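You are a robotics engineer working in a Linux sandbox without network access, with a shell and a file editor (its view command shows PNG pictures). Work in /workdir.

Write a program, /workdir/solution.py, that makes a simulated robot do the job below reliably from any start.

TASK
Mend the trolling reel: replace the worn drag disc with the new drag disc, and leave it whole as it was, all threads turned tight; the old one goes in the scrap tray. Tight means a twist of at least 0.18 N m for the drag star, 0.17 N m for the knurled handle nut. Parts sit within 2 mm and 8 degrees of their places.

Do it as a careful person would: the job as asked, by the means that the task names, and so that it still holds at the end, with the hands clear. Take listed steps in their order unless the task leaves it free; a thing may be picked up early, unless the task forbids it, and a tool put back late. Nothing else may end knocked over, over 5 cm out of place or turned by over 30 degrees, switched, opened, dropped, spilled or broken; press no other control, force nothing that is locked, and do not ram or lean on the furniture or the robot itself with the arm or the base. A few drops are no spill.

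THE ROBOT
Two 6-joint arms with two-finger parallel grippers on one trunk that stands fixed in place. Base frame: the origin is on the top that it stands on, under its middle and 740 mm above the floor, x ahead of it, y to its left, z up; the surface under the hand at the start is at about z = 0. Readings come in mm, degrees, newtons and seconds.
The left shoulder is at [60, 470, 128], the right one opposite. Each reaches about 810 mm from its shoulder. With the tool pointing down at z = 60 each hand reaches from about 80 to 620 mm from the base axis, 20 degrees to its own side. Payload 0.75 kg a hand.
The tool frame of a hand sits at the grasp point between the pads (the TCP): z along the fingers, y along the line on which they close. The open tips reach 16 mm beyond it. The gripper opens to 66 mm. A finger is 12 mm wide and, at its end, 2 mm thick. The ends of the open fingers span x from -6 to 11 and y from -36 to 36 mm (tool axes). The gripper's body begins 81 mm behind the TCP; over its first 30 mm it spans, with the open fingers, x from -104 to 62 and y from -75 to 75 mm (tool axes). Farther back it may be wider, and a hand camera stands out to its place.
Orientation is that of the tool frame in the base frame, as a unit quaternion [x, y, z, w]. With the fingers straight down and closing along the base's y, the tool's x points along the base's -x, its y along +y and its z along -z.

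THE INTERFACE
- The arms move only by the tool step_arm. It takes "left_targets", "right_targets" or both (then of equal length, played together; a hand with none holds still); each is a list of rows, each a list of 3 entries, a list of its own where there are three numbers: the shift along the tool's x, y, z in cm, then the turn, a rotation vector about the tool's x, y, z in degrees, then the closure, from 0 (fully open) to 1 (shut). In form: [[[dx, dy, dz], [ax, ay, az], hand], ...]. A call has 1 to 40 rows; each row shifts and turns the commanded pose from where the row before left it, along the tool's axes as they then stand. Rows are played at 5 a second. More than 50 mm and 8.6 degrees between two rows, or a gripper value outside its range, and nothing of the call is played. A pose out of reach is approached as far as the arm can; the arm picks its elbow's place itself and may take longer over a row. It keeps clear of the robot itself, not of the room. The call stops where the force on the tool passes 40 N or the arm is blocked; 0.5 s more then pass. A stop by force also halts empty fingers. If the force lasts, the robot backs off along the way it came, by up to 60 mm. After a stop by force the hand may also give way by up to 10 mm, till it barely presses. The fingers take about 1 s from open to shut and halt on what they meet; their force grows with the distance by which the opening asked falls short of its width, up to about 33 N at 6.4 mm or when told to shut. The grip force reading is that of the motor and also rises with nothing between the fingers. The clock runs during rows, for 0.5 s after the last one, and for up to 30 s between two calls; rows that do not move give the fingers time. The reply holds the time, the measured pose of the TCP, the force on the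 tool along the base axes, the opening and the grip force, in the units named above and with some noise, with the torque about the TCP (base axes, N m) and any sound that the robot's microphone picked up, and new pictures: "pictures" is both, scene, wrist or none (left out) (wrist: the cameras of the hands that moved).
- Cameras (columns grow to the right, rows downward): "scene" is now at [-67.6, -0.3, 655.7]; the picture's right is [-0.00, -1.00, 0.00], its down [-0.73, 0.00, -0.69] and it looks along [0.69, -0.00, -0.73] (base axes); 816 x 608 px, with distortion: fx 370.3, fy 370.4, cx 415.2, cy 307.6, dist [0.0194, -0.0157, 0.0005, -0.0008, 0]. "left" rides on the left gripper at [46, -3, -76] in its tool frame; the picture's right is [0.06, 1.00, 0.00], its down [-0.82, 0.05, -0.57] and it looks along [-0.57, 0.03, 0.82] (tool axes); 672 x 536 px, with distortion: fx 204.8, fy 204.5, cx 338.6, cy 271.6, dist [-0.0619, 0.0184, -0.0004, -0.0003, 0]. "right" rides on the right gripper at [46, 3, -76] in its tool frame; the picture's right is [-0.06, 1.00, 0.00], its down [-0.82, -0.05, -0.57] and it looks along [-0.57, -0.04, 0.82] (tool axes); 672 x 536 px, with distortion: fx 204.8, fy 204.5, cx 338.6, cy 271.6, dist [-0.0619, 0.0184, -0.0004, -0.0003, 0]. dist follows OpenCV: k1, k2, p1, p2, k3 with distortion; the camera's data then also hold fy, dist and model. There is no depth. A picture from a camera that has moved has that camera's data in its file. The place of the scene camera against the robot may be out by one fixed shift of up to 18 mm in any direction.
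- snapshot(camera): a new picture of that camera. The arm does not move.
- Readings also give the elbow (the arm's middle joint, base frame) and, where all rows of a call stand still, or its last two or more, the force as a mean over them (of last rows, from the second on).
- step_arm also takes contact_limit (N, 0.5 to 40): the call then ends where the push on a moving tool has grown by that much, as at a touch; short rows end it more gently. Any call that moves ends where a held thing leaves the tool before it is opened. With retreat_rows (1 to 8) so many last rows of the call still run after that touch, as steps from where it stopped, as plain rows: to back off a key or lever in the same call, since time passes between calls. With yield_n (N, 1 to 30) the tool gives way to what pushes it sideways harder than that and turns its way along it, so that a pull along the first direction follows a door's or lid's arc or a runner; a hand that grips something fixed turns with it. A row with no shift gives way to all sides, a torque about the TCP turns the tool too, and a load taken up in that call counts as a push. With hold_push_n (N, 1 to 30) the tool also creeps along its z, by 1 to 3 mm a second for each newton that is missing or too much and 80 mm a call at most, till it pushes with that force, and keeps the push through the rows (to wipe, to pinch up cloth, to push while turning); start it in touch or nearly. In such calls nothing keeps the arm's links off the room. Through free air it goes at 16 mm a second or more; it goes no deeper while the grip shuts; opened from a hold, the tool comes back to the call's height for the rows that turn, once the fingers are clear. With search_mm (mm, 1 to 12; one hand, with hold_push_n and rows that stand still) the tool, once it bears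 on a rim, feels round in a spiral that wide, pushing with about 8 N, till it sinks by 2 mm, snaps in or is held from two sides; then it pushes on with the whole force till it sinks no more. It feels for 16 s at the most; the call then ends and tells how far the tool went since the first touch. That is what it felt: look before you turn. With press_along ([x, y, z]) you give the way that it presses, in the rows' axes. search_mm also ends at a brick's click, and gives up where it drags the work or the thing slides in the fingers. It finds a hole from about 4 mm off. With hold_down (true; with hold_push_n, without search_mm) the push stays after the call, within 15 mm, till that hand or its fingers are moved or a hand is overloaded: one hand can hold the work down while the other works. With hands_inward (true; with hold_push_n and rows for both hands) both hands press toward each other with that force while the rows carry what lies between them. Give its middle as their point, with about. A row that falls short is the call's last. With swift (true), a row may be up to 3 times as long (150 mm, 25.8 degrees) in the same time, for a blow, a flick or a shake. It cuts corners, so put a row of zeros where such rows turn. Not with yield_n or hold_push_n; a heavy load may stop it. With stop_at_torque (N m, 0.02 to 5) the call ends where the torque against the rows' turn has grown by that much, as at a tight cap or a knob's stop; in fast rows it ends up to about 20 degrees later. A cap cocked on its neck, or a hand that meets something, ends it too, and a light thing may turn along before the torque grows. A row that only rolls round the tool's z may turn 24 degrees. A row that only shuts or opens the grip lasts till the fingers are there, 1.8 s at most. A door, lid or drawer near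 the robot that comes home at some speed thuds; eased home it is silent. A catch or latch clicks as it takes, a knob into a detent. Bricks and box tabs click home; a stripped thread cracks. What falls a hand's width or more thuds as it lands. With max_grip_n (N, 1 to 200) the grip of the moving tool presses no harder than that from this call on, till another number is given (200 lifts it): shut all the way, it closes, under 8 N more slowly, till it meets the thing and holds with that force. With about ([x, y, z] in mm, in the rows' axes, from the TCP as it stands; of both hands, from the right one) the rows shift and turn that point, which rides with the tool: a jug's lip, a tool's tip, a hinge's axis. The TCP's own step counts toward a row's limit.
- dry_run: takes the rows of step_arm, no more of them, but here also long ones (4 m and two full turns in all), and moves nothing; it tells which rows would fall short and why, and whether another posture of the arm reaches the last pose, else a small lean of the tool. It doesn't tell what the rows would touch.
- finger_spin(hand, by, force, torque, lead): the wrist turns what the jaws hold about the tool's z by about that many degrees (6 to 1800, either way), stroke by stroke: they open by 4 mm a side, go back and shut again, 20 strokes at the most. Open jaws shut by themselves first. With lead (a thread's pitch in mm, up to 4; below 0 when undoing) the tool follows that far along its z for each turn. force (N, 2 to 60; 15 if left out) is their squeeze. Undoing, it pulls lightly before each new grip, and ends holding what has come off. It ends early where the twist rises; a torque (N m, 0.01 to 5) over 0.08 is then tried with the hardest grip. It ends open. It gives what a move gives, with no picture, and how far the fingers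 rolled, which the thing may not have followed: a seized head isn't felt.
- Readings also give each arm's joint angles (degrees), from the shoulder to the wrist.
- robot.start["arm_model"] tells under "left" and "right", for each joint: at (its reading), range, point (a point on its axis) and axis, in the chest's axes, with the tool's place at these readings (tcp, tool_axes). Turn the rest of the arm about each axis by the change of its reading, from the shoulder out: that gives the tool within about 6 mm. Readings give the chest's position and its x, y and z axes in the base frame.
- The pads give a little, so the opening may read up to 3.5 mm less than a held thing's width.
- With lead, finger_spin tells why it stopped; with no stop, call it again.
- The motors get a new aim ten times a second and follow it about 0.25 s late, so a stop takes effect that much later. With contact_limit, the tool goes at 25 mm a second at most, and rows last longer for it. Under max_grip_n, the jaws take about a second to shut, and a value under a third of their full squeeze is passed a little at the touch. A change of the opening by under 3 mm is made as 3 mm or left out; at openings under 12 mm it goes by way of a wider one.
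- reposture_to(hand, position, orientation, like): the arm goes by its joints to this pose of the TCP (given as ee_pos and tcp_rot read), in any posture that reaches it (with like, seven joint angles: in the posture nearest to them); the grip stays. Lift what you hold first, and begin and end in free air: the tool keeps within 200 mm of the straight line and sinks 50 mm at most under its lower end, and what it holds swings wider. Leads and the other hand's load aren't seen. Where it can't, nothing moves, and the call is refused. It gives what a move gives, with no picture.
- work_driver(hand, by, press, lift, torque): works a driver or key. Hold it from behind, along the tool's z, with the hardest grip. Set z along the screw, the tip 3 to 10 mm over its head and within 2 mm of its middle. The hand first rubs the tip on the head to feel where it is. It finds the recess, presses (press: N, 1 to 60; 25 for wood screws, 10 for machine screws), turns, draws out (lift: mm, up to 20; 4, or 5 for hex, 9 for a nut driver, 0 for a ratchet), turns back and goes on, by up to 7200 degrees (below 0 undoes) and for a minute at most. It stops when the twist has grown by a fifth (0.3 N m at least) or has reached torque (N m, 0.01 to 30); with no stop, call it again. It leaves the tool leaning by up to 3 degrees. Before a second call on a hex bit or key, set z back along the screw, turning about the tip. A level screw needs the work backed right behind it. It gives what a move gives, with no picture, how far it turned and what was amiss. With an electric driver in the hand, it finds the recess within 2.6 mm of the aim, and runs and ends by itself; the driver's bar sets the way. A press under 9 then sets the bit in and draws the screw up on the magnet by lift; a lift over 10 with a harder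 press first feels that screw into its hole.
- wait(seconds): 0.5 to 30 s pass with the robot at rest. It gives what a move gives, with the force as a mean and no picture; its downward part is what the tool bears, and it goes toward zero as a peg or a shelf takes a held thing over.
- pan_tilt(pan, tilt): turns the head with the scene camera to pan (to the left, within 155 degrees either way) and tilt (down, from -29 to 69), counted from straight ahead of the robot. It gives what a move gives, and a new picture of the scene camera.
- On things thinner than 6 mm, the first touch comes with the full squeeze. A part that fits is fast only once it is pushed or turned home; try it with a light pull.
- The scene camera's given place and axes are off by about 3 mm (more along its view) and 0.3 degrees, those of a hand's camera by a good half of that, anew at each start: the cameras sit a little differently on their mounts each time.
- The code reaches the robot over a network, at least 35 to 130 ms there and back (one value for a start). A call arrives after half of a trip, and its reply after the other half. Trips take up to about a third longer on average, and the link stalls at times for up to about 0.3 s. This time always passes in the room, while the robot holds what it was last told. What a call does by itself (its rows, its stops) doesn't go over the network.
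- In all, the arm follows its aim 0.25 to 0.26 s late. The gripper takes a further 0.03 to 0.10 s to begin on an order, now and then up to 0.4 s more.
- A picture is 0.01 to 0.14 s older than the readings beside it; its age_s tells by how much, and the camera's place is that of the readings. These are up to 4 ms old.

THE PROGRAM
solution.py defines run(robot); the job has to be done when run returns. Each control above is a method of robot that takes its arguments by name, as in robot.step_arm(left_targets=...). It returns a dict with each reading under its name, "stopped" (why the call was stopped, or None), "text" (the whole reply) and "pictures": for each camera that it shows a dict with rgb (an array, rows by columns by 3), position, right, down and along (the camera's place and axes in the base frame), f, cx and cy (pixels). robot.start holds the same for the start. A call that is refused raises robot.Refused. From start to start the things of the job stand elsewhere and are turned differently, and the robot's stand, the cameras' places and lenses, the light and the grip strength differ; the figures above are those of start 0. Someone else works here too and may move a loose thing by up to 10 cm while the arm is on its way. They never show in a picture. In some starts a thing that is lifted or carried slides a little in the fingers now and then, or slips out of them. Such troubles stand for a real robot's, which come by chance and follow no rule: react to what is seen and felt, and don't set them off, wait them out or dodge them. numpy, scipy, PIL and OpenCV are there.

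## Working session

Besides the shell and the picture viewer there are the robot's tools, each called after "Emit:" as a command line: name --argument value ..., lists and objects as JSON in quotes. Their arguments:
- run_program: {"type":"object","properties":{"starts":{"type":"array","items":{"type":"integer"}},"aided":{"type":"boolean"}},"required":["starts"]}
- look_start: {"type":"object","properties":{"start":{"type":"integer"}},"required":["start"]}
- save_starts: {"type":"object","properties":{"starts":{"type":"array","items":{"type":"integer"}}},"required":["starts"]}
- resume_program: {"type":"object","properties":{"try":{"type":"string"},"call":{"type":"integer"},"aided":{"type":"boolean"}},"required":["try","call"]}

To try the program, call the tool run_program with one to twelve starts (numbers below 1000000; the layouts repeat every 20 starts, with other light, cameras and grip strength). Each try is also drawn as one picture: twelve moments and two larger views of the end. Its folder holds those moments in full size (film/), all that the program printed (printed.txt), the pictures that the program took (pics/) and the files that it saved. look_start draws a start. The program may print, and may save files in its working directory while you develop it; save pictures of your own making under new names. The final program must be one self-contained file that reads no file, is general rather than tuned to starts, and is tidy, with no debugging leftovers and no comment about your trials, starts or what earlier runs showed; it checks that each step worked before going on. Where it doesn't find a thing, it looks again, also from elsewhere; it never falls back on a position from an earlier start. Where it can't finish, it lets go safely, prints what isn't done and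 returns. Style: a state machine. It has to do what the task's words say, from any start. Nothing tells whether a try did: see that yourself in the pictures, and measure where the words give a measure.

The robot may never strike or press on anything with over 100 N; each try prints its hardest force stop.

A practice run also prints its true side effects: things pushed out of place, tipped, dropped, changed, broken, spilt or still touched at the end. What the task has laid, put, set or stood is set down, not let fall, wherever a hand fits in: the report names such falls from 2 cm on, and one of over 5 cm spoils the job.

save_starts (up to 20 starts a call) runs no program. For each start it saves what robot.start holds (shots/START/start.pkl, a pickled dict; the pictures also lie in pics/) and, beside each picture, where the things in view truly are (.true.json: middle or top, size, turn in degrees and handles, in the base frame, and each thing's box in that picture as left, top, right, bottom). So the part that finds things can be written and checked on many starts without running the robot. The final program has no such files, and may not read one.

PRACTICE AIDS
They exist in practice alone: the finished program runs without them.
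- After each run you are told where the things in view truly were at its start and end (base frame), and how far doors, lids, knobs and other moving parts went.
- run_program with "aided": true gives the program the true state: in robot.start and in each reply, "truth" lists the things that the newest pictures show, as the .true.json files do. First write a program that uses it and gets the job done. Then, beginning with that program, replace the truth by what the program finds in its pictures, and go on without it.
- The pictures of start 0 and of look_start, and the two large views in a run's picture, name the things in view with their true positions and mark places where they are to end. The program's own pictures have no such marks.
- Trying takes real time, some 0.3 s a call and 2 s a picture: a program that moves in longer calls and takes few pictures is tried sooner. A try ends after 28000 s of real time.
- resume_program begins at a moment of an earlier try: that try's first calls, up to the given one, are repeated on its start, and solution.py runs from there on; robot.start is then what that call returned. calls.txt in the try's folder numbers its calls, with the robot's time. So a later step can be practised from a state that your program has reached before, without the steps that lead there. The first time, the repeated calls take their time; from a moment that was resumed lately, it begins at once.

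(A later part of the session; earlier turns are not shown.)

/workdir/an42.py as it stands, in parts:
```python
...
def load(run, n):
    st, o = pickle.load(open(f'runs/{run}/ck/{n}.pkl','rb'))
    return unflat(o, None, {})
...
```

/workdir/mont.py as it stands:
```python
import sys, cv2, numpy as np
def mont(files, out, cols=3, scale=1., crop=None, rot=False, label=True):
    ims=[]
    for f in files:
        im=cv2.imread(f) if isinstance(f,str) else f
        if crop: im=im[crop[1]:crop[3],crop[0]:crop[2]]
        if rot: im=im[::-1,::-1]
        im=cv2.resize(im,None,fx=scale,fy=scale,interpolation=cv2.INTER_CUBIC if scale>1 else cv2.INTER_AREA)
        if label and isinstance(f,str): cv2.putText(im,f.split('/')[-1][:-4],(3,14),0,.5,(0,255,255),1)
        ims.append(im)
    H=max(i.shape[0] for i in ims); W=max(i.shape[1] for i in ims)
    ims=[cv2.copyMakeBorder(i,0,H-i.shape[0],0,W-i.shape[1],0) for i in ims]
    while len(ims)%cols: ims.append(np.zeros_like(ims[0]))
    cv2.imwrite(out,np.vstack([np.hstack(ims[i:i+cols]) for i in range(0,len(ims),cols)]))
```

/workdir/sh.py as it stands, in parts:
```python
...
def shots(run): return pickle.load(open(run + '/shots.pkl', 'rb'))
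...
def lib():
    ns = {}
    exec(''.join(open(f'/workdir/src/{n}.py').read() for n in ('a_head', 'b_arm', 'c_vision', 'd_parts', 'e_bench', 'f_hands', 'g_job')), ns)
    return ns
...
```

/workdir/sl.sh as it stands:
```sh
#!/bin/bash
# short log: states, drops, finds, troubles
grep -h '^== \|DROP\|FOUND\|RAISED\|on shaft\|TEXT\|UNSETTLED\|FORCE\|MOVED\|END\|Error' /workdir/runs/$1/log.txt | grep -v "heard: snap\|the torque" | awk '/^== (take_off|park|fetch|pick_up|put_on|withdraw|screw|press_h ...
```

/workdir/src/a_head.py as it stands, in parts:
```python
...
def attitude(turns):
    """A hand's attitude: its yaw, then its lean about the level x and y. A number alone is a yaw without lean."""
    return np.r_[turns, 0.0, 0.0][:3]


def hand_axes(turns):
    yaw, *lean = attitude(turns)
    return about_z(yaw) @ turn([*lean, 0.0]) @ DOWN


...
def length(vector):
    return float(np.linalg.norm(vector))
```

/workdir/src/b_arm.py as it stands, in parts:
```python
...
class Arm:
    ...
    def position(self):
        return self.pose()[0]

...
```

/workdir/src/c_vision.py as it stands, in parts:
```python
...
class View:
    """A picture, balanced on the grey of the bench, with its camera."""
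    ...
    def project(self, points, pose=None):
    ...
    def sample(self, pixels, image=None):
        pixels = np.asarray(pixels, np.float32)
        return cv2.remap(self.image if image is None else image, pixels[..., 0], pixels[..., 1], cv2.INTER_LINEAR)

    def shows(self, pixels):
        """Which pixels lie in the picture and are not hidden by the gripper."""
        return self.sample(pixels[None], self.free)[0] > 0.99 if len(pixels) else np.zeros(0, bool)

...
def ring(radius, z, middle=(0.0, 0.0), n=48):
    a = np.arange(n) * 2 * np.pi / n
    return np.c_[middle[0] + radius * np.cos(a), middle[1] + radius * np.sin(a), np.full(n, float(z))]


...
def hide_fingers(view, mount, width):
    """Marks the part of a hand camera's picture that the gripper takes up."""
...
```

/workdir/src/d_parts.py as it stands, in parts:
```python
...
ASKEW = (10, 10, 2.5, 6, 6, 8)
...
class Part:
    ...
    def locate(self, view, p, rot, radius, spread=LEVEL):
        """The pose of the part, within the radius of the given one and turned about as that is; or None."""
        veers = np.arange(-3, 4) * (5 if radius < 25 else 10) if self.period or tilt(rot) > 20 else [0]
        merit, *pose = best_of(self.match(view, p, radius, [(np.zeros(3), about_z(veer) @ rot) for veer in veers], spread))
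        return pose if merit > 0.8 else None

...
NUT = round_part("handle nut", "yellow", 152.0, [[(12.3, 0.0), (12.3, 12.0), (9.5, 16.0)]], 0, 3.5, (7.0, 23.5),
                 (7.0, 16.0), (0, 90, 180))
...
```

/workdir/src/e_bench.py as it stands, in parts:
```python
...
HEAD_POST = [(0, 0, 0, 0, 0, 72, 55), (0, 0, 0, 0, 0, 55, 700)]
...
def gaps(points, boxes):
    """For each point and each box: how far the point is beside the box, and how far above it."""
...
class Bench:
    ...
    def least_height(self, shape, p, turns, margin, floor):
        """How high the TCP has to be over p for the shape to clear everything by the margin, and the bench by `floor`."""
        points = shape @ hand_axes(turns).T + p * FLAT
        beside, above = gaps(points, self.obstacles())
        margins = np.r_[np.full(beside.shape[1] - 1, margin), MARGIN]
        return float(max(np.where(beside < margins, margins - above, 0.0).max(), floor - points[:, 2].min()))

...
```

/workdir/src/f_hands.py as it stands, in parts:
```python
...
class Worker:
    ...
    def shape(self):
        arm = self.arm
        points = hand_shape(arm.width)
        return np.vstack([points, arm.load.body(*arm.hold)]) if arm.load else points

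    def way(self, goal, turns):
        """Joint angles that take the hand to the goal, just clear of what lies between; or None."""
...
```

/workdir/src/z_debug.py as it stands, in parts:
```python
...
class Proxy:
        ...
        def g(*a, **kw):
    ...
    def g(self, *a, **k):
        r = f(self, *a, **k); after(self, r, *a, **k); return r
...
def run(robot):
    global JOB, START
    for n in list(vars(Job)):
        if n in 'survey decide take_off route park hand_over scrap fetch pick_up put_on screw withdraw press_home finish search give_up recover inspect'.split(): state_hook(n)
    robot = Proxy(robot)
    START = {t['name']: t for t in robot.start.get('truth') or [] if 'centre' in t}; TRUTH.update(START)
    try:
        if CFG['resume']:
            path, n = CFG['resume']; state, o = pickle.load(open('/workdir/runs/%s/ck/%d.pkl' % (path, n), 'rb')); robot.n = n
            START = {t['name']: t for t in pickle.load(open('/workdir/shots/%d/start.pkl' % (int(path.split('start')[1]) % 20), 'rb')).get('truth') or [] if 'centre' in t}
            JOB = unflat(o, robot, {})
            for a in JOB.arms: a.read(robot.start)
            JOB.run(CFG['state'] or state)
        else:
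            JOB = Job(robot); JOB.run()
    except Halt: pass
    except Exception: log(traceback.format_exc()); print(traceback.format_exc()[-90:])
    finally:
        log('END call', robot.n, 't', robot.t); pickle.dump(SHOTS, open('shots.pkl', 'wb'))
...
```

Emit:
run_program --starts '[354,355,356,357,358,359,360,361,362,363,364,365]' --aided true

```text
start 354: the program ran to its end; ended at 1055 s after 766 calls; force stops 0; side effects: none; picture: runs/060_start354/film.png
truly, at the start (base frame, mm): new drag disc middle [254.0, -93.0, 19.0], turned -99.0 degrees; drag spring stack middle [300.0, 100.0, 118.0], turned -90.0 degrees; crank handle middle [300.0, 100.0, 160.0], turned -90.0 degrees; gear cover middle [300.0, 100.0, 99.0], turned -90.0 degrees; drag star middle [300.0, 100.0, 138.0], turned -90.0 degrees; knurled handle nut middle [300.0, 100.0, 160.0], turned -90.0 degrees; scrap tray top [392.0, -78.0, 4.0], turned -82.0 degrees; leaflet middle [618.0, 112.0, 133.0], turned -89.0 degrees; scrap tray middle [392.0, -78.0, 11.0], turned -82.0 degrees; white stand middle [254.0, -93.0, 8.0], turned -99.0 degrees
truly, at the end (base frame, mm): drag spring stack middle [300.0, 100.0, 118.0], turned -90.0 degrees; crank handle middle [300.0, 100.0, 160.0], turned -91.0 degrees; gear cover middle [300.0, 100.0, 99.0], turned -90.0 degrees; drag star middle [300.0, 100.0, 138.0], turned 97.0 degrees; knurled handle nut middle [300.0, 100.0, 160.0], turned -35.0 degrees; worn drag disc middle [391.0, -78.0, 7.0], turned -129.0 degrees; scrap tray top [392.0, -78.0, 4.0], turned -82.0 degrees; white stand middle [254.0, -93.0, 8.0], turned -99.0 degrees
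The new drag disc is fitted, the threads are tight and the worn disc lies in the scrap tray.

start 355: the program ran to its end; ended at 1032 s after 723 calls; force stops 0; side effects: none; picture: runs/060_start355/film.png
truly, at the start (base frame, mm): new drag disc middle [277.0, 30.0, 19.0], turned -72.0 degrees; drag spring stack middle [300.0, 150.0, 118.0], turned -90.0 degrees; crank handle middle [300.0, 150.0, 160.0], turned -90.0 degrees; gear cover middle [300.0, 150.0, 99.0], turned -90.0 degrees; drag star middle [300.0, 150.0, 138.0], turned -90.0 degrees; knurled handle nut middle [300.0, 150.0, 160.0], turned -90.0 degrees; scrap tray top [406.0, -125.0, 4.0], turned -115.0 degrees; leaflet middle [586.0, 225.0, 133.0], turned -73.0 degrees; white stand middle [277.0, 30.0, 8.0], turned -72.0 degrees
truly, at the end (base frame, mm): drag spring stack middle [300.0, 150.0, 118.0], turned -89.0 degrees; crank handle middle [300.0, 150.0, 160.0], turned -90.0 degrees; gear cover middle [300.0, 150.0, 99.0], turned -91.0 degrees; drag star middle [300.0, 150.0, 138.0], turned -15.0 degrees; knurled handle nut middle [300.0, 150.0, 160.0], turned -39.0 degrees; worn drag disc middle [425.0, -121.0, 7.0], turned -84.0 degrees; scrap tray top [406.0, -125.0, 4.0], turned -115.0 degrees; leaflet middle [586.0, 225.0, 133.0], turned -73.0 degrees; scrap tray middle [406.0, -125.0, 11.0], turned -115.0 degrees
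The new drag disc is fitted, the threads are tight and the worn disc lies in the scrap tray.

start 356: the program ran to its end; ended at 1264 s after 859 calls; force stops 0; side effects: none; picture: runs/060_start356/film.png
truly, at the start (base frame, mm): new drag disc middle [335.0, -20.0, 19.0], turned -120.0 degrees; drag spring stack middle [250.0, 150.0, 118.0], turned -90.0 degrees; crank handle middle [250.0, 150.0, 160.0], turned -90.0 degrees; gear cover middle [250.0, 150.0, 99.0], turned -90.0 degrees; drag star middle [250.0, 150.0, 138.0], turned -90.0 degrees; knurled handle nut middle [250.0, 150.0, 160.0], turned -90.0 degrees; scrap tray top [331.0, -164.0, 4.0], turned -94.0 degrees; leaflet middle [558.0, 119.0, 133.0], turned -85.0 degrees; white stand middle [335.0, -20.0, 8.0], turned -120.0 degrees; scrap tray middle [331.0, -164.0, 11.0], turned -94.0 degrees
truly, at the end (base frame, mm): drag spring stack middle [250.0, 150.0, 118.0], turned -75.0 degrees; crank handle middle [250.0, 150.0, 160.0], turned -90.0 degrees; gear cover middle [250.0, 150.0, 99.0], turned -91.0 degrees; drag star middle [250.0, 150.0, 138.0], turned -25.0 degrees; knurled handle nut middle [250.0, 150.0, 160.0], turned -31.0 degrees; worn drag disc middle [334.0, -164.0, 7.0], turned -90.0 degrees; scrap tray top [331.0, -164.0, 4.0], turned -94.0 degrees; scrap tray middle [331.0, -164.0, 11.0], turned -94.0 degrees; reel grease tub middle [670.0, -370.0, 23.0], turned -90.0 degrees
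The new drag disc is fitted, the threads are tight and the worn disc lies in the scrap tray.

start 357: the program ran to its end; ended at 1040 s after 741 calls; force stops 0; side effects: none; picture: runs/060_start357/film.png
truly, at the start (base frame, mm): new drag disc middle [231.0, -84.0, 19.0], turned -57.0 degrees; drag spring stack middle [250.0, 100.0, 118.0], turned -90.0 degrees; crank handle middle [250.0, 100.0, 160.0], turned -90.0 degrees; gear cover middle [250.0, 100.0, 99.0], turned -90.0 degrees; drag star middle [250.0, 100.0, 138.0], turned -90.0 degrees; knurled handle nut middle [250.0, 100.0, 160.0], turned -90.0 degrees; scrap tray top [348.0, -133.0, 4.0], turned -76.0 degrees; leaflet middle [588.0, 163.0, 133.0], turned -91.0 degrees; white stand middle [231.0, -84.0, 8.0], turned -57.0 degrees
truly, at the end (base frame, mm): drag spring stack middle [250.0, 100.0, 118.0], turned -91.0 degrees; crank handle middle [250.0, 100.0, 160.0], turned -91.0 degrees; gear cover middle [250.0, 100.0, 99.0], turned -91.0 degrees; drag star middle [250.0, 100.0, 138.0], turned -32.0 degrees; knurled handle nut middle [250.0, 100.0, 160.0], turned 9.0 degrees; worn drag disc middle [363.0, -129.0, 7.0], turned -66.0 degrees; scrap tray top [348.0, -133.0, 4.0], turned -76.0 degrees; scrap tray middle [348.0, -133.0, 11.0], turned -76.0 degrees; reel grease tub middle [670.0, -420.0, 23.0], turned -90.0 degrees
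The new drag disc is fitted, the threads are tight and the worn disc lies in the scrap tray.

start 358: the program ran to its end; ended at 2091 s after 1379 calls; force stops 0; side effects: none; picture: runs/060_start358/film.png
truly, at the start (base frame, mm): new drag disc middle [278.0, -32.0, 19.0], turned -102.0 degrees; drag spring stack middle [300.0, 100.0, 118.0], turned -90.0 degrees; crank handle middle [300.0, 100.0, 160.0], turned -90.0 degrees; gear cover middle [300.0, 100.0, 99.0], turned -90.0 degrees; drag star middle [300.0, 100.0, 138.0], turned -90.0 degrees; knurled handle nut middle [300.0, 100.0, 160.0], turned -90.0 degrees; scrap tray top [388.0, -68.0, 4.0], turned 97.0 degrees; white stand middle [278.0, -32.0, 8.0], turned -102.0 degrees; leaflet middle [635.0, 95.0, 133.0], turned -110.0 degrees; scrap tray middle [388.0, -68.0, 11.0], turned 97.0 degrees
truly, at the end (base frame, mm): drag spring stack middle [300.0, 100.0, 118.0], turned -89.0 degrees; crank handle middle [300.0, 100.0, 160.0], turned -90.0 degrees; gear cover middle [300.0, 100.0, 99.0], turned -91.0 degrees; drag star middle [300.0, 100.0, 138.0], turned -20.0 degrees; knurled handle nut middle [373.0, 371.0, 8.0], turned 74.0 degrees; worn drag disc middle [389.0, -66.0, 7.0], turned -90.0 degrees; scrap tray top [388.0, -68.0, 4.0], turned 97.0 degrees
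Stopped, because the handle nut does not take its thread. Not done: the handle nut is not refitted.

start 359: the program ran to its end; ended at 1113 s after 750 calls; force stops 0; side effects: reel disc worn was dropped, not set down; picture: runs/060_start359/film.png
truly, at the start (base frame, mm): new drag disc middle [244.0, -148.0, 19.0], turned -88.0 degrees; drag spring stack middle [300.0, 50.0, 118.0], turned -90.0 degrees; crank handle middle [300.0, 50.0, 160.0], turned -90.0 degrees; gear cover middle [300.0, 50.0, 99.0], turned -90.0 degrees; drag star middle [300.0, 50.0, 138.0], turned -90.0 degrees; knurled handle nut middle [300.0, 50.0, 160.0], turned -90.0 degrees; scrap tray top [324.0, -261.0, 4.0], turned -114.0 degrees; white stand middle [244.0, -148.0, 8.0], turned -88.0 degrees; scrap tray middle [324.0, -261.0, 11.0], turned -114.0 degrees; leaflet middle [615.0, -48.0, 133.0], turned -87.0 degrees
truly, at the end (base frame, mm): drag spring stack middle [300.0, 50.0, 118.0], turned -92.0 degrees; crank handle middle [300.0, 50.0, 160.0], turned -91.0 degrees; gear cover middle [300.0, 50.0, 99.0], turned -90.0 degrees; drag star middle [300.0, 50.0, 138.0], turned -20.0 degrees; knurled handle nut middle [300.0, 50.0, 160.0], turned -35.0 degrees; worn drag disc middle [346.0, -244.0, 7.0], turned -95.0 degrees; scrap tray top [324.0, -261.0, 4.0], turned -114.0 degrees; scrap tray middle [324.0, -261.0, 11.0], turned -114.0 degrees; white stand middle [244.0, -148.0, 8.0], turned -88.0 degrees
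The new drag disc is fitted, the threads are tight and the worn disc lies in the scrap tray.

start 360: the program ran to its end; ended at 1200 s after 862 calls; force stops 0; side effects: none; picture: runs/060_start360/film.png
truly, at the start (base frame, mm): new drag disc middle [262.0, 64.0, 19.0], turned -88.0 degrees; drag spring stack middle [300.0, 200.0, 118.0], turned -90.0 degrees; crank handle middle [300.0, 200.0, 160.0], turned -90.0 degrees; gear cover middle [300.0, 200.0, 99.0], turned -90.0 degrees; drag star middle [300.0, 200.0, 138.0], turned -90.0 degrees; knurled handle nut middle [300.0, 200.0, 160.0], turned -90.0 degrees; scrap tray top [372.0, -72.0, 4.0], turned -106.0 degrees; white stand middle [262.0, 64.0, 8.0], turned -88.0 degrees; leaflet middle [613.0, 183.0, 133.0], turned -98.0 degrees
truly, at the end (base frame, mm): drag spring stack middle [300.0, 200.0, 118.0], turned -80.0 degrees; crank handle middle [300.0, 200.0, 160.0], turned -90.0 degrees; gear cover middle [300.0, 200.0, 99.0], turned -91.0 degrees; drag star middle [300.0, 200.0, 138.0], turned 109.0 degrees; knurled handle nut middle [300.0, 200.0, 160.0], turned 140.0 degrees; worn drag disc middle [373.0, -72.0, 7.0], turned -134.0 degrees; scrap tray top [373.0, -72.0, 4.0], turned -106.0 degrees; leaflet middle [613.0, 183.0, 133.0], turned -98.0 degrees
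The new drag disc is fitted, the threads are tight and the worn disc lies in the scrap tray.

start 361: the program ran to its end; ended at 1214 s after 830 calls; force stops 0; side effects: none; picture: runs/060_start361/film.png
truly, at the start (base frame, mm): new drag disc middle [205.0, -83.0, 19.0], turned -85.0 degrees; drag spring stack middle [250.0, 50.0, 118.0], turned -90.0 degrees; crank handle middle [250.0, 50.0, 160.0], turned -90.0 degrees; gear cover middle [250.0, 50.0, 99.0], turned -90.0 degrees; drag star middle [250.0, 50.0, 138.0], turned -90.0 degrees; knurled handle nut middle [250.0, 50.0, 160.0], turned -90.0 degrees; scrap tray top [196.0, -238.0, 4.0], turned -97.0 degrees; white stand middle [205.0, -83.0, 8.0], turned -85.0 degrees; scrap tray middle [196.0, -238.0, 11.0], turned -97.0 degrees; leaflet middle [593.0, 63.0, 133.0], turned -107.0 degrees
truly, at the end (base frame, mm): drag spring stack middle [250.0, 50.0, 118.0], turned -84.0 degrees; crank handle middle [250.0, 50.0, 160.0], turned -90.0 degrees; gear cover middle [250.0, 50.0, 99.0], turned -90.0 degrees; drag star middle [250.0, 50.0, 138.0], turned -29.0 degrees; knurled handle nut middle [250.0, 50.0, 160.0], turned -78.0 degrees; worn drag disc middle [198.0, -237.0, 7.0], turned -90.0 degrees; scrap tray top [196.0, -238.0, 4.0], turned -97.0 degrees; scrap tray middle [196.0, -238.0, 11.0], turned -97.0 degrees; reel grease tub middle [670.0, -470.0, 23.0], turned -90.0 degrees
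The new drag disc is fitted, the threads are tight and the worn disc lies in the scrap tray.

start 362: the program ran to its end; ended at 1123 s after 783 calls; force stops 0; side effects: none; picture: runs/060_start362/film.png
truly, at the start (base frame, mm): new drag disc middle [161.0, -95.0, 19.0], turned -74.0 degrees; drag spring stack middle [200.0, 100.0, 118.0], turned -90.0 degrees; crank handle middle [200.0, 100.0, 160.0], turned -90.0 degrees; gear cover middle [200.0, 100.0, 99.0], turned -90.0 degrees; drag star middle [200.0, 100.0, 138.0], turned -90.0 degrees; knurled handle nut middle [200.0, 100.0, 160.0], turned -90.0 degrees; scrap tray top [328.0, -52.0, 4.0], turned -64.0 degrees; leaflet middle [568.0, 118.0, 133.0], turned -106.0 degrees; scrap tray middle [328.0, -52.0, 11.0], turned -64.0 degrees; reel grease tub middle [620.0, -420.0, 23.0], turned -90.0 degrees
truly, at the end (base frame, mm): drag spring stack middle [200.0, 100.0, 118.0], turned -91.0 degrees; crank handle middle [200.0, 100.0, 160.0], turned -91.0 degrees; gear cover middle [200.0, 100.0, 99.0], turned -90.0 degrees; drag star middle [200.0, 100.0, 138.0], turned -35.0 degrees; knurled handle nut middle [200.0, 100.0, 160.0], turned -16.0 degrees; worn drag disc middle [329.0, -53.0, 7.0], turned -110.0 degrees; scrap tray top [328.0, -52.0, 4.0], turned -64.0 degrees; reel grease tub middle [620.0, -420.0, 23.0], turned -90.0 degrees; fishing line spool middle [640.0, 600.0, 43.0], turned -90.0 degrees
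The new drag disc is fitted, the threads are tight and the worn disc lies in the scrap tray.

start 363: the program ran to its end; ended at 1120 s after 755 calls; force stops 0; side effects: none; picture: runs/060_start363/film.png
truly, at the start (base frame, mm): new drag disc middle [231.0, 86.0, 19.0], turned -90.0 degrees; drag spring stack middle [300.0, 200.0, 118.0], turned -90.0 degrees; crank handle middle [300.0, 200.0, 160.0], turned -90.0 degrees; gear cover middle [300.0, 200.0, 99.0], turned -90.0 degrees; drag star middle [300.0, 200.0, 138.0], turned -90.0 degrees; knurled handle nut middle [300.0, 200.0, 160.0], turned -90.0 degrees; scrap tray top [318.0, -80.0, 4.0], turned -115.0 degrees; white stand middle [231.0, 86.0, 8.0], turned -90.0 degrees; leaflet middle [561.0, 134.0, 133.0], turned -99.0 degrees
truly, at the end (base frame, mm): drag spring stack middle [300.0, 200.0, 118.0], turned -90.0 degrees; crank handle middle [300.0, 200.0, 160.0], turned -91.0 degrees; gear cover middle [300.0, 200.0, 99.0], turned -90.0 degrees; drag star middle [300.0, 200.0, 138.0], turned -12.0 degrees; knurled handle nut middle [300.0, 200.0, 160.0], turned 177.0 degrees; worn drag disc middle [320.0, -78.0, 7.0], turned -70.0 degrees; scrap tray top [318.0, -80.0, 4.0], turned -115.0 degrees
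The new drag disc is fitted, the threads are tight and the worn disc lies in the scrap tray.

start 364: the program ran to its end; ended at 587 s after 385 calls; force stops 0; side effects: none; picture: runs/060_start364/film.png
truly, at the start (base frame, mm): new drag disc middle [356.0, -13.0, 19.0], turned -66.0 degrees; drag spring stack middle [300.0, 150.0, 118.0], turned -90.0 degrees; crank handle middle [300.0, 150.0, 160.0], turned -90.0 degrees; gear cover middle [300.0, 150.0, 99.0], turned -90.0 degrees; drag star middle [300.0, 150.0, 138.0], turned -90.0 degrees; knurled handle nut middle [300.0, 150.0, 160.0], turned -90.0 degrees; scrap tray top [367.0, -166.0, 4.0], turned -61.0 degrees; leaflet middle [535.0, 182.0, 133.0], turned -90.0 degrees; white stand middle [356.0, -13.0, 8.0], turned -66.0 degrees; scrap tray middle [367.0, -166.0, 11.0], turned -61.0 degrees
truly, at the end (base frame, mm): main gear middle [300.0, 150.0, 92.0], turned -90.0 degrees; new drag disc middle [356.0, -13.0, 19.0], turned -66.0 degrees; pressure plate middle [313.0, 430.0, 6.0], turned -90.0 degrees; drag spring stack middle [313.0, 358.0, 4.0], turned -90.0 degrees; spacer sleeve middle [313.0, 301.0, 6.0], turned -90.0 degrees; crank handle middle [362.0, 346.0, 15.0], turned -90.0 degrees; gear cover middle [243.0, 277.0, 11.0], turned -90.0 degrees; drag star middle [360.0, 519.0, 5.0], turned 16.0 degrees; knurled handle nut middle [372.0, 450.0, 8.0], turned -21.0 degrees; worn drag disc middle [344.0, -109.0, 17.0], turned -95.0 degrees; scrap tray top [367.0, -166.0, 4.0], turned -61.0 degrees; white stand middle [356.0, -13.0, 8.0], turned -66.0 degrees; scrap tray middle [367.0, -166.0, 11.0], turned -61.0 degrees; leaflet middle [535.0, 182.0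, 133.0], turned -90.0 degrees
Stopped, because the right hand finds no free way. Not done: the new disc is not refitted; the pressure plate is not refitted; the gear cover is not refitted; the spring stack is not refitted; the spacer sleeve is not refitted; the drag star is not refitted; the crank is not refitted; the handle nut is not refitted; the worn disc is not in the scrap tray.

start 365: the program ran to its end; ended at 1150 s after 788 calls; force stops 0; side effects: none; picture: runs/060_start365/film.png
truly, at the start (base frame, mm): new drag disc middle [327.0, -55.0, 19.0], turned -87.0 degrees; drag spring stack middle [250.0, 100.0, 118.0], turned -90.0 degrees; crank handle middle [250.0, 100.0, 160.0], turned -90.0 degrees; gear cover middle [250.0, 100.0, 99.0], turned -90.0 degrees; drag star middle [250.0, 100.0, 138.0], turned -90.0 degrees; knurled handle nut middle [250.0, 100.0, 160.0], turned -90.0 degrees; scrap tray top [248.0, -180.0, 4.0], turned -109.0 degrees; leaflet middle [514.0, 129.0, 133.0], turned -81.0 degrees; white stand middle [327.0, -55.0, 8.0], turned -87.0 degrees; scrap tray middle [248.0, -180.0, 11.0], turned -109.0 degrees
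truly, at the end (base frame, mm): drag spring stack middle [250.0, 100.0, 118.0], turned -89.0 degrees; crank handle middle [250.0, 100.0, 160.0], turned -90.0 degrees; gear cover middle [250.0, 100.0, 99.0], turned -90.0 degrees; drag star middle [250.0, 100.0, 138.0], turned -28.0 degrees; knurled handle nut middle [250.0, 100.0, 160.0], turned -131.0 degrees; worn drag disc middle [249.0, -180.0, 7.0], turned -70.0 degrees; scrap tray top [248.0, -180.0, 4.0], turned -109.0 degrees; scrap tray middle [248.0, -180.0, 11.0], turned -109.0 degrees; leaflet middle [514.0, 129.0, 133.0], turned -81.0 degrees; reel grease tub middle [670.0, -420.0, 23.0], turned -90.0 degrees
The new drag disc is fitted, the threads are tight and the worn disc lies in the scrap tray.
```

```bash
cd /workdir; for d in runs/060_start*; do echo "$(basename $d): $(grep -h 'DROP' $d/log.txt | tr '\n' ';' | tr -s ' ')"; done; ./sl.sh 060_start358 170 | grep -v UNSETTLED | head -50;  cut -c1-210 runs/060_start364/log.txt | sed -n '/DROP/,$p' | grep -v 'reel #' | head -50
```

```text
060_start354:  DROP drag star at [ 65.7 153.8 43.6];
060_start355:  DROP worn disc at [ 126.9 -272.7 96. ]; DROP new disc at [ -21.8 -121.3 36.4];
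060_start356:  DROP pressure plate at [-84.8 86.5 85.2]; DROP crank at [ 67.3 131.8 94.3];
060_start357:  DROP handle nut at [ 57.5 130.4 126.4]; DROP worn disc at [ 112. -232.5 90. ];
060_start358: 
060_start359:  DROP worn disc at [ 48.1 -295.8 87.2];
060_start360:  DROP drag star at [146.9 196.3 45.1]; DROP spring stack at [ 25. 124.4 73.7];
060_start361:  DROP spring stack at [ 0.5 0.1 143. ]; DROP new disc at [ -44.1 -134.8 37.4]; DROP handle nut at [106. 265.4 35.6];
060_start362:  DROP handle nut at [ 78.4 120.2 111.9];
060_start363:  DROP handle nut at [ 54.9 212.9 46.5];
060_start364:  DROP worn disc at [ 39. -258.4 37.4];
060_start365:  DROP handle nut at [121.4 291.8 120. ];
== survey  [] call 0 t 0
  .. take_off:handle
  .. park:handle
    TEXT 103 ['stopped in row 4 (left hand): the held thing left the tool; the commanded pose is now the measured one']
  RAISED Trouble('the handle nut has slipped') p [313.9 156.  207.5] lean [0.3 0. ] yaw 100.7 w 0.0 f [-0.6  1.1 -0.9] tw 0.00 STOP
  .. recover:handle
== search handle nut [left] call 104 t 159
    on shaft #8 None 0.81 0.59 0.55 0.54 | 0.93 0.61 0.57 0.79 true [296.4 84 152] yaw -90 tilt 0
  FOUND 0.00 [524.5 418.3  12.3] tilt 90 yaw -104 true [514.4 419 -3] yaw 69 tilt 90
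  .. fetch:handle pick_up:handle park:handle take_off:crank park:crank take_off:drag park:drag take_off:spacer
    MOVED crank handle [331.0, 315.0, 15.0] [311.0, 361.0, 15.0]
  .. park:spacer take_off:spring park:spring take_off:gear
    TEXT 337 ['heard: pop']
  .. park:gear take_off:pressure park:pressure take_off:worn hand_over:worn fetch:worn pick_up:worn scrap:worn fetch:new pick_up:new put_on:new withdraw:new fetch:pressur
  RAISED Trouble('the crank is not where it was') p [326.3 297.   93.8] lean [ 0.4 -0.2] yaw -89.7 w 33.7 f [ 8.1 -4.8 -0.8] tw 0.03
  .. recover:crank
== search crank [left] call 675 t 1003
    on shaft #118 None 0.25 | 0.34 true [307.4 345 0] yaw -90 tilt 0
  FOUND 0.00 [308.5 347.2   0. ] tilt 0 yaw 90 true [307.4 345 0] yaw -90 tilt 0
  .. fetch:crank pick_up:crank put_on:crank withdraw:crank fetch:handle pick_up:handle put_on:handle
  RAISED Trouble('the handle nut does not go down the shaft') p [295.5  88.6 179.9] lean [-0.2  0.3] yaw 101.5 w 23.5 f [-0.3  0.5 11.7] tw 0.11
  .. recover:handle put_on:handle
  RAISED Trouble('the handle nut does not go down the shaft') p [296.7  88.7 179.9] lean [-0.1  0.2] yaw 101.6 w 23.5 f [-2.1  1.4  6.7] tw -0.10
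  .. recover:handle park:handle
== search handle nut [left] call 767 t 1124
    on shaft #133 None 0.81 | 0.97 true [364.4 368 0] yaw 108 tilt 180
  FOUND 0.00 [366.7 368.8   0. ] tilt 0 yaw 2 true [364.4 368 0] yaw 108 tilt 180
  .. fetch:handle pick_up:handle put_on:handle
  .. screw:handle
  RAISED Trouble('the handle nut does not take its thread') p [297.3  81.9 184.3] lean [-0.3 -0.1] yaw -217.9 w 23.5 f [-5.8 10.3 -4.5] tw 0.10
  .. recover:handle put_on:handle
  RAISED Trouble('the handle nut does not go down the shaft') p [296.2  86.2 181.3] lean [-0.2  0.4] yaw 101.3 w 23.5 f [ 2.  -2.6 10.7] tw -0.10
  .. recover:handle put_on:handle screw:handle
  RAISED Trouble('the handle nut does not take its thread') p [296.7  84.6 185.9] lean [-0.2 -0.4] yaw -217.7 w 23.5 f [-6.6  9.7 -4.9] tw 0.11
  .. recover:handle park:handle
== search handle nut [left] call 844 t 1235
    on shaft #144 None 0.86 | 0.79 true [365.4 369 0] yaw -170 tilt 180
  FOUND 0.00 [367.6 370.4   0. ] tilt 0 yaw 0 true [365.4 369 0] yaw -170 tilt 180
  .. fetch:handle pick_up:handle put_on:handle screw:handle
  RAISED Trouble('the handle nut does not take its thread') p [297.6  84.9 184.4] lean [-0.1 -0.5] yaw -217.6 w 23.5 f [-6.6 10.1 -5.1] tw 0.07
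  .. recover:handle put_on:handle screw:handle
  RAISED Trouble('the handle nut does not take its thread') p [297.   83.4 184.3] lean [-0.2 -0.5] yaw -217.3 w 23.5 f [-6.3 10.3 -4.8] tw 0.04
  .. recover:handle put_on:handle
  RAISED Trouble('the handle nut does not go down the shaft') p [299.   87.7 180.5] lean [-0.3  0.6] yaw 101.6 w 23.5 f [ 6.2 -6.7 12.5] tw 0.10
  .. recover:handle park:handle
== search handle nut [left] call 917 t 1350
    on shaft #155 None 0.85 | 0.99 true [363.4 369 0] yaw 59 tilt 180
  FOUND 0.00 [365.5 369.6   0. ] tilt 0 yaw 1 true [363.4 369 0] yaw 59 tilt 180
  .. fetch:handle pick_up:handle put_on:handle screw:handle
  RAISED Trouble('the handle nut does not take its thread') p [297.3  82.9 183.9] lean [-0.1 -0.4] yaw -217.9 w 23.5 f [-6.6  9.4 -4.7] tw 0.07
  DROP worn disc at [  39.  -258.4   37.4]
  RAISED Trouble('the worn disc has slipped') p [345.5 -98.4  55.8] lean [ 0.3 -0.1] yaw -0.1 w 0.0 f [0.4 0.6 0.1] tw 0.05
== recover worn disc [right] call 349 t 512
== search worn disc [right] call 350 t 514
    on shaft #49 None 0.87 | 0.88 true [259.4 -24 31] yaw -90 tilt 1
    likeliest #50 [341.1 -98.3   0. ] 70  none true [346.4 -99 -5] yaw -95 tilt 61
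    likeliest #51 [ 341.1 -198.3    0. ] 70  0.45 [ 365.4 -224.5   22.7] tilt 90 yaw 31 true [346.4 -99 -5] yaw -95 tilt 61
    likeliest #52 [341.1   1.7   0. ] 70  0.36 [371.3 -18.7  18.6] tilt 90 yaw 48 true [346.4 -99 -5] yaw -95 tilt 61
    likeliest #53 [ 254.1 -148.3    0. ] 70  none true [346.4 -99 -5] yaw -95 tilt 61
    likeliest #54 [ 428.1 -148.3    0. ] 70  none true [346.4 -99 -5] yaw -95 tilt 61
    likeliest #55 [254.1 -48.3   0. ] 70  none true [346.4 -99 -5] yaw -95 tilt 61
    likeliest #56 [428.1 -48.3   0. ] 70  0.59 [ 352.3 -105.7    3.7] tilt 0 yaw -1 true [346.4 -99 -5] yaw -95 tilt 61
    likeliest #57 [ 254.1 -248.3    0. ] 70  none true [346.4 -99 -5] yaw -95 tilt 61
    likeliest #58 [254.1  51.7   0. ] 70  none true [346.4 -99 -5] yaw -95 tilt 61
    likeliest #59 [ 428.1 -248.3    0. ] 70  0.75 [ 374.3 -221.9   22.1] tilt 90 yaw 28 true [346.4 -99 -5] yaw -95 tilt 61
    likeliest #60 [515.1 -98.3   0. ] 70  none true [346.4 -99 -5] yaw -95 tilt 61
    likeliest #61 [167.1 -98.3   0. ] 70  none true [346.4 -99 -5] yaw -95 tilt 61
    likeliest #62 [ 341.1 -298.3    0. ] 70  0.71 [ 374.3 -223.9   22.5] tilt 90 yaw 29 true [346.4 -99 -5] yaw -95 tilt 61
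    likeliest #63 [341.1 101.7   0. ] 70  none true [346.4 -99 -5] yaw -95 tilt 61
    likeliest #64 [ 515.1 -198.3    0. ] 70  0.44 [ 436.7 -184.7   17.8] tilt 90 yaw 29 true [346.4 -99 -5] yaw -95 tilt 61
    likeliest #65 [ 167.1 -198.3    0. ] 70  none true [346.4 -99 -5] yaw -95 tilt 61
    likeliest #66 [167.1   1.7   0. ] 70  none true [346.4 -99 -5] yaw -95 tilt 61
  RAISED Trouble('the right hand finds no free way') p [194.3 -32.5  99. ] lean [0.7 0.4] yaw 134.9 w 65.9 f [-2.3 -9.9 -0.7] tw 0.06
== recover worn disc [right] call 385 t 587
== search worn disc [right] call 385 t 587
    on shaft #66 None | true [346.4 -99 -5] yaw -95 tilt 61
  RAISED Trouble('the right hand finds no free way') p [194.3 -32.5  99. ] lean [0.7 0.4] yaw 134.9 w 65.9 f [-2.3 -9.9 -0.7] tw 0.06
== recover worn disc [right] call 385 t 587
== search worn disc [right] call 385 t 587
    on shaft #66 None | true [346.4 -99 -5] yaw -95 tilt 61
  RAISED Trouble('the right hand finds no free way') p [194.3 -32.5  99. ] lean [0.7 0.4] yaw 134.9 w 65.9 f [-2.3 -9.9 -0.7] tw 0.06
== recover worn disc [right] call 385 t 587
== search worn disc [right] call 385 t 587
    on shaft #66 None | true [346.4 -99 -5] yaw -95 tilt 61
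  RAISED Trouble('the right hand finds no free way') p [194.3 -32.5  99. ] lean [0.7 0.4] yaw 134.9 w 65.9 f [-2.3 -9.9 -0.7] tw 0.06
== recover worn disc [right] call 385 t 587
== search worn disc [right] call 385 t 587
    on shaft #66 None | true [346.4 -99 -5] yaw -95 tilt 61
  RAISED Trouble('the right hand finds no free way') p [194.3 -32.5  99. ] lean [0.7 0.4] yaw 134.9 w 65.9 f [-2.3 -9.9 -0.7] tw 0.06
== recover worn disc [right] call 385 t 587
== search worn disc [right] call 385 t 587
    on shaft #66 None | true [346.4 -99 -5] yaw -95 tilt 61
  RAISED Trouble('the right hand finds no free way') p [194.3 -32.5  99. ] lean [0.7 0.4] yaw 134.9 w 65.9 f [-2.3 -9.9 -0.7] tw 0.06
== recover worn disc [right] call 385 t 587
== search worn disc [right] call 385 t 587
    on shaft #66 None | true [346.4 -99 -5] yaw -95 tilt 61
  RAISED Trouble('the right hand finds no free way') p [194.3 -32.5  99. ] lean [0.7 0.4] yaw 134.9 w 65.9 f [-2.3 -9.9 -0.7] tw 0.06
== recover worn disc [right] call 385 t 587
== search worn disc [right] call 385 t 587
    on shaft #66 None | true [346.4 -99 -5] yaw -95 tilt 61
```

```bash
cd /workdir && cat sh.py | head -30; cut -c1-200 runs/060_start358/log.txt | sed -n '/search handle nut \[left\] call 104/,/take_off crank/p' | grep -v 'reel #' | tail -22; cut -c1-200 runs/060_start358/log.txt | sed -n '/search handle nut \[left\] call 767/,/put_on/p' | grep -v 'reel #'
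cat > t5.py <<'E'
from an42 import *
job = load('060_start364', 385)
arm = job.arm
p, t = arm.position(), arm.attitude()
print(p, t, job.margin, job.bench.least_height(job.shape(), p, t, job.margin, 91), job.bench.least_height(job.shape(), p, t, 14, 70))
pts = job.shape() @ hand_axes(t).T + p
print(gaps(pts, np.array(HEAD_POST))[0].min(0))
print(job.way(np.array([300., -450, 280]), 0.0) is not None)
E
python3 t5.py
```

```text
import sys, glob, pickle, cv2, numpy as np
from mont import mont
def last(k=0, start=None):
    d = sorted(glob.glob('runs/*' + ('' if start is None else f'_start{start}')))
    return d[-1 - k]
def shots(run): return pickle.load(open(run + '/shots.pkl', 'rb'))
def show(run, tags, box=(260, 140, 420, 290), s=3, cols=4, out='v/a.png'):
    ims = []
    for i, d in enumerate(shots(run)):
        if tags is None or i in tags or d['tag'] in tags:
            im = cv2.resize(d['rgb'][box[1]:box[3], box[0]:box[2], ::-1], None, fx=s, fy=s, interpolation=cv2.INTER_CUBIC if s > 1 else cv2.INTER_AREA)
            cv2.putText(im, f"{i} {d['tag']}", (3, 14), 0, .5, (0, 255, 255), 1); ims.append(im)
    mont(ims, out, min(cols, len(ims)))
import importlib.util, os
def lib():
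    ns = {}
    exec(''.join(open(f'/workdir/src/{n}.py').read() for n in ('a_head', 'b_arm', 'c_vision', 'd_parts', 'e_bench', 'f_hands', 'g_job')), ns)
    return ns
def overlay(L, d, curves, box, s=6, pose=None, gamma=1.):
    v = L['View'](d)
    im = cv2.resize(d['rgb'][box[1]:box[3], box[0]:box[2], ::-1], None, fx=s, fy=s, interpolation=cv2.INTER_CUBIC)
    if gamma != 1: im = (255 * (im / 255.) ** gamma).astype(np.uint8)
    for c in curves:
        px = (v.project(c, pose) - box[:2] + .5) * s - .5
        for x, y in px: cv2.circle(im, (int(round(x)), int(round(y))), 1, (0, 255, 0), -1)
    return im
def rect(v, c, z, half, res=.2, gamma=.7, grid=5):
    hx, hy = half
    xs = np.arange(-hx, hx, res); ys = np.arange(-hy, hy, res)
    P = np.stack([*np.meshgrid(c[0] + xs, c[1] - ys), np.full((len(ys), len(xs)), z)], -1)
    likeliest #31 [140.5 -47.6   0. ] 70  none true [514.4 419 -3] yaw 69 tilt 90
    likeliest #32 [140.5 352.4   0. ] 70  none true [514.4 419 -3] yaw 69 tilt 90
    likeliest #33 [488.5 352.4   0. ] 70  none true [514.4 419 -3] yaw 69 tilt 90
    likeliest #34 [314.5 452.4   0. ] 70  none true [514.4 419 -3] yaw 69 tilt 90
    likeliest #35 [488.5 452.4   0. ] 70  1.33 [524.6 417.5  10.9] tilt 90 yaw -117 true [514.4 419 -3] yaw 69 tilt 90
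    likeliest #36 [517.5 421.1  10.9] 20  1.34 [524.3 418.6  11.7] tilt 90 yaw -115 true [514.4 419 -3] yaw 69 tilt 90
    likeliest #37 [517.5 421.1  10.9] 20  1.34 [524.5 418.3  10.7] tilt 90 yaw -104 true [514.4 419 -3] yaw 69 tilt 90
  FOUND 0.00 [524.5 418.3  12.3] tilt 90 yaw -104 true [514.4 419 -3] yaw 69 tilt 90
== fetch handle nut [left] call 163 t 326
    locate #38 handle nut r 20 at [524.6 418.3  10.5] off [ 0.1  0.  -1.8] rot [ 56.8 -86.2 -85.8] 0.75 | 0.66 true [514.4 419 -3] yaw 69 tilt 90
    locate #39 handle nut r 20 at [526.1 418.2   8.5] off [ 1.4 -0.1 -3.8] rot [ 63.5 -78.  -77.7] 0.72 | 0.60 true [514.4 419 -3] yaw 69 tilt 90
== pick_up handle nut [left] call 168 t 331
  bear above -2.5 err [-0.6 -1.4 -2.5] p [517.3 418.5  19.2] lean [ -0.1 -27. ] yaw -11.8 w 38.8 f [-2.9 -1.3 13.5] tw -0.08
  close True [23.5] err [-0.5 -0.4 -0.1] p [517.3 419.5  21.6] lean [  0.2 -27. ] yaw -11.7 w 23.5 f [-1.1 -0.  -2.9] tw 0.02
    locate #40 handle nut r 12 at [522.6 419.   45.4] off [-1.4  1.1 -0.9] rot [ 63.5 -70.6 -75.9] 0.77 | 0.87 true [511.4 419 32] yaw 71 tilt 91
    hold [-1.8  0.8 12.4] [ 49.5 -42.2 -78.1]
== park handle nut [left] call 181 t 346
  place [366. 372.   0.] [-11.6  -4.8  43.7]
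    locate #41 handle nut r 12 at [371.4 371.2  59.3] off [0.3 0.  1.4] rot [ 15.1 -13.4 -97.3] 0.84 | 0.89 true [368.4 370 53] yaw 3 tilt 159
    hold [-1.1  0.8 11.2] [ 51.6 -42.2 -77.2]
    locate #42 handle nut r 15 at [372.9 377.   -2.3] off [ 5.4  5.1 -2.3] rot [ -0.    0.1 -96.5] 0.87 | 0.76 true [371.4 374 0] yaw -5 tilt 180
== take_off crank [left] call 189 t 358
== search handle nut [left] call 767 t 1124
    on shaft #133 None 0.81 | 0.97 true [364.4 368 0] yaw 108 tilt 180
    likeliest #134 [365.6 370.4   0. ] 70  1.59 [367.2 368.8  -0.9] tilt 0 yaw 1 true [364.4 368 0] yaw 108 tilt 180
    likeliest #135 [367.2 368.8   7.1] 20  1.69 [367.6 370.2  -1.4] tilt 0 yaw -0 true [364.4 368 0] yaw 108 tilt 180
    likeliest #136 [367.2 368.8   7.1] 20  1.88 [366.7 368.8   1.1] tilt 0 yaw 2 true [364.4 368 0] yaw 108 tilt 180
  FOUND 0.00 [366.7 368.8   0. ] tilt 0 yaw 2 true [364.4 368 0] yaw 108 tilt 180
== fetch handle nut [left] call 774 t 1137
    locate #137 handle nut r 20 at [365.9 369.9   0.3] off [-0.7  1.1  0.3] rot [0.  0.  1.7] 0.88 | 1.00 true [364.4 368 0] yaw 108 tilt 180
    locate #138 handle nut r 20 at [366.3 370.1   0.9] off [0.4 0.2 0.9] rot [ 0.  -0.   2.8] 0.84 | 0.96 true [364.4 368 0] yaw 108 tilt 180
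== pick_up handle nut [left] call 779 t 1146
  bear above -0.2 err [ 0.7 -1.1 -0.2] p [366.5 371.9  15.8] lean [-0.1  0.3] yaw 101.6 w 39.1 f [ 0.5 -0.2 10.7] tw 0.01
  close True [23.5] err [ 0.6 -0.6  1.3] p [366.4 372.4  20.8] lean [-0.1  0.1] yaw 101.4 w 23.5 f [ 1.3 -1.4  3.9] tw 0.13
    locate #139 handle nut r 12 at [365.5 372.   35. ] off [-0.2  1.1 -0.8] rot [ 0.2 -1.5  2.4] 0.76 | 0.96 true [363.4 369 36] yaw 109 tilt 180
    hold [ 1.2  0.  21.6] [ -0.   -0.  -99.2]
== put_on handle nut [left] call 793 t 1161
[194.3 -32.5  99. ] [134.9   0.7   0.4] 35.0 632.8096280986833 632.8096280986833
[-3.1 13.9]
False
```

```bash
cd /workdir && cat > t6.py <<'E'
from sh import *
L = lib()
def crop(run, i, name, half=26):
    d = shots(run)[i]; v = L['View'](d)
    return d, v
ims = []
S = shots('runs/060_start358')
for i, c in ((36,(524.5,418.3,12)),(37,(524.5,418.3,12)),(38,(524.5,418.3,12)),(39,(524.5,418.3,12)),(40,(522,419,45)),(41,(371,371,59)),(42,(373,377,8)),(134,(367,369,8)),(135,(367,369,8)),(136,(367,369,8)),(137,(367,369,8)),(138,(367,369,8))):
    d = S[i]; v = L['View'](d); x, y = v.project(np.array(c, float)).astype(int)
    im = cv2.resize(d['rgb'][max(0,y-40):y+40, x-40:x+40, ::-1], (320, 320), interpolation=cv2.INTER_CUBIC)
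    cv2.putText(im, str(i), (3, 14), 0, .5, (0, 255, 255), 1); ims.append(im)
mont(ims, 'v/a.png', 4)
E
python3 t6.py
```

```text
(no output)
```

View /workdir/v/a.png

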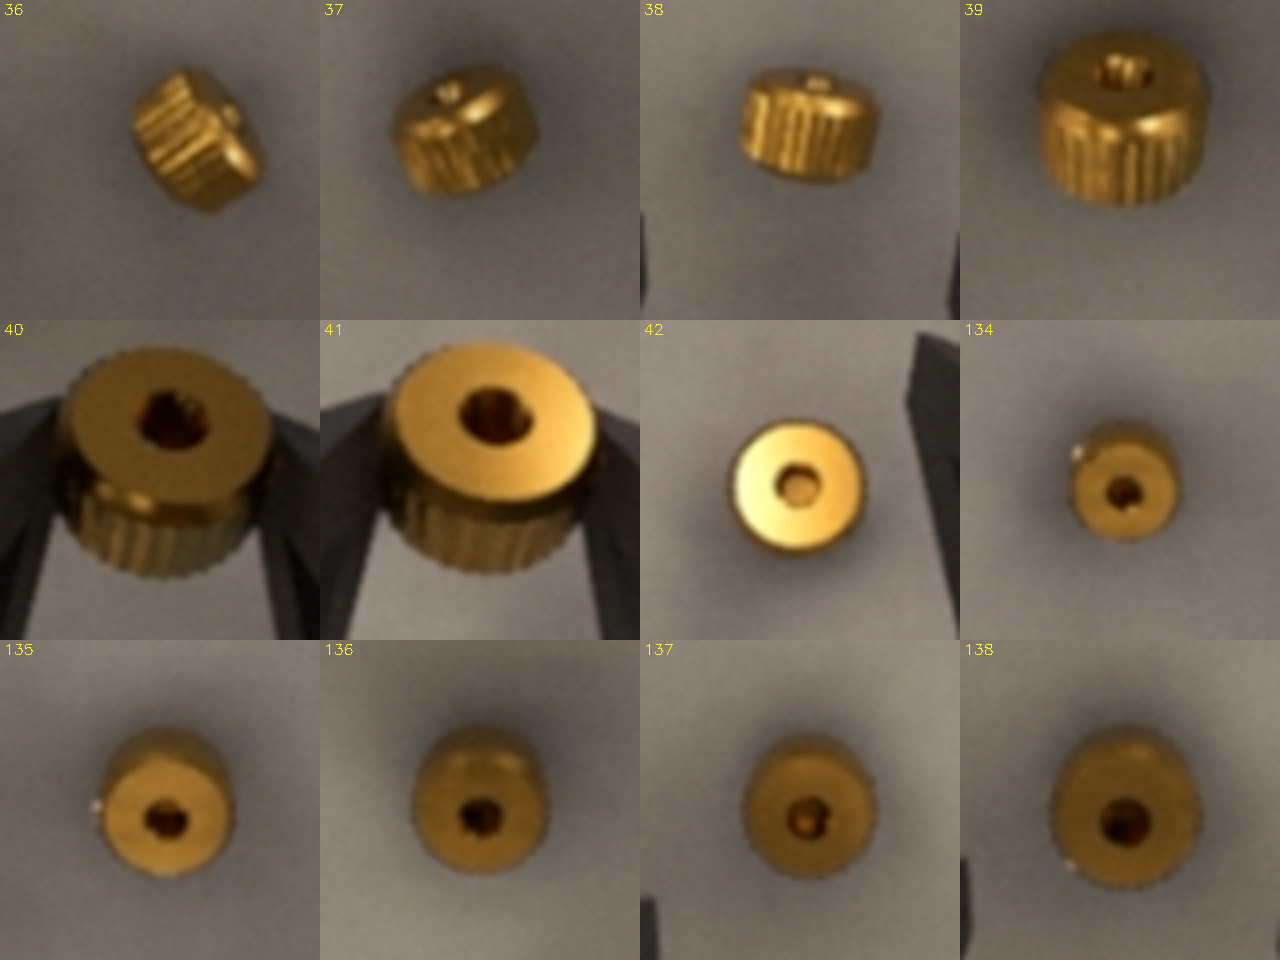

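```bash
cd /workdir && cat > t7.py <<'E'
# collect all hand views of the nut with its true tilt
from sh import *
import os
L = lib()
out = []
for run in sorted(glob.glob('runs/0[3-6]*_start*')):
    if not os.path.exists(run + '/shots.pkl'): continue
    try: S = shots(run)
    except Exception as e: continue
    for i, d in enumerate(S):
        t = (d.get('truth') or {}).get('knurled handle nut')
        if t and d.get('part') == 'handle nut' and 'bench' in d:
            out.append((run, i, d['tag'], t['tilt'], t['centre'], d['load']))
pickle.dump(out, open('nuts.pkl', 'wb'))
import collections
print(len(out), collections.Counter((round(o[3] / 45) * 45, o[2].split()[1]) for o in out))
E
time python3 t7.py
```

```text
1629 Counter({(0, 'take_off'): 824, (0, 'fetch'): 190, (0, 'park'): 189, (0, 'pick_up'): 94, (0, 'put_on'): 82, (0, 'withdraw'): 76, (0, 'search'): 33, (90, 'search'): 32, (180, 'put_on'): 26, (180, 'search'): 24, (180, 'park'): 20, (180, 'fetch'): 18, (180, 'pick_up'): 9, (90, 'fetch'): 4, (90, 'hand_over'): 3, (0, 'hand_over'): 3, (90, 'pick_up'): 2})
real	0m31.250s
user	0m1.878s
sys	0m4.517s
```

```bash
cd /workdir && cat > t8.py <<'E'
from sh import *
L = lib(); globals().update(L)
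import itertools
N = pickle.load(open('nuts.pkl', 'rb'))
res = []
for run, grp in itertools.groupby(N, key=lambda o: o[0]):
    grp = [o for o in grp if o[2].split()[1] in ('fetch', 'park', 'pick_up', 'put_on', 'search') and (o[3] < 10 or o[3] > 170)]
    if not grp: continue
    S = shots(run)
    start = pickle.load(open('shots/%d/start.pkl' % (int(run.split('start')[1]) % 20), 'rb'))
    c0 = [t for t in start['truth'] if t['name'] == 'knurled handle nut'][0]['centre'] if 'truth' in start else None
    for o in grp[::1 if any(g[3] > 170 for g in grp) else 2]:
        d = S[o[1]]; v = View(d); hide_fingers(v, d['mount'], d['width'])
        c = np.array(o[4], float); c[:2] += d['reel'][0][:2] - np.array(c0[:2]); c[2] -= 8
        if not v.shows(v.project(c[None] + [0, 0, 16]))[0] or length(c - v.p) > 230: continue
        f = NUT.locate(v, c, np.eye(3), 20, ASKEW)
        if not f: continue
        p, rot = f
        def level(pts): return v.sample(v.project(pts @ rot.T + p)[None])[0].mean(-1)
        inner = level(np.vstack([ring(r, 16, n=12) for r in (1, 2.2, 3.4)])); outer = level(ring(7.0, 16, n=24))
        x, y = v.project(p + rot[:, 2] * 8).astype(int)
        res.append((o[3] > 90, np.percentile(inner, 15) / np.percentile(outer, 15), np.percentile(inner, 15) / np.median(outer), run, o[1], d['rgb'][max(0, y - 32):y + 32, max(0, x - 32):x + 32, ::-1].copy()))
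pickle.dump(res, open('nutres.pkl', 'wb'))
for k in (1, 2):
  for inv in (False, True):
    a = np.array([r[k] for r in res if r[0] == inv]); print(k, inv, len(a), np.round(np.percentile(a, [0, 1, 5, 25, 50, 75, 95, 99, 100]), 2))
up = sorted([r for r in res if not r[0]], key=lambda r: r[1]); inv = sorted([r for r in res if r[0]], key=lambda r: -r[1])
ims = []
for r in up[:12] + up[12::len(up) // 6][:6] + inv[:6]:
    im = cv2.resize(r[5], (200, 200), interpolation=cv2.INTER_CUBIC); cv2.putText(im, '%s %.2f' % ('inv' if r[0] else 'up', r[1]), (3, 14), 0, .5, (0, 255, 255), 1); ims.append(im)
mont(ims, 'v/a.png', 6)
E
time python3 t8.py
```

```text
Traceback (most recent call last):
  File "/workdir/t8.py", line 14, in <module>
    c = np.array(o[4], float); c[:2] += d['reel'][0][:2] - np.array(c0[:2]); c[2] -= 8
                                                                    ~~^^^^
TypeError: 'NoneType' object is not subscriptable

real	0m0.554s
user	0m0.572s
sys	0m0.131s
```

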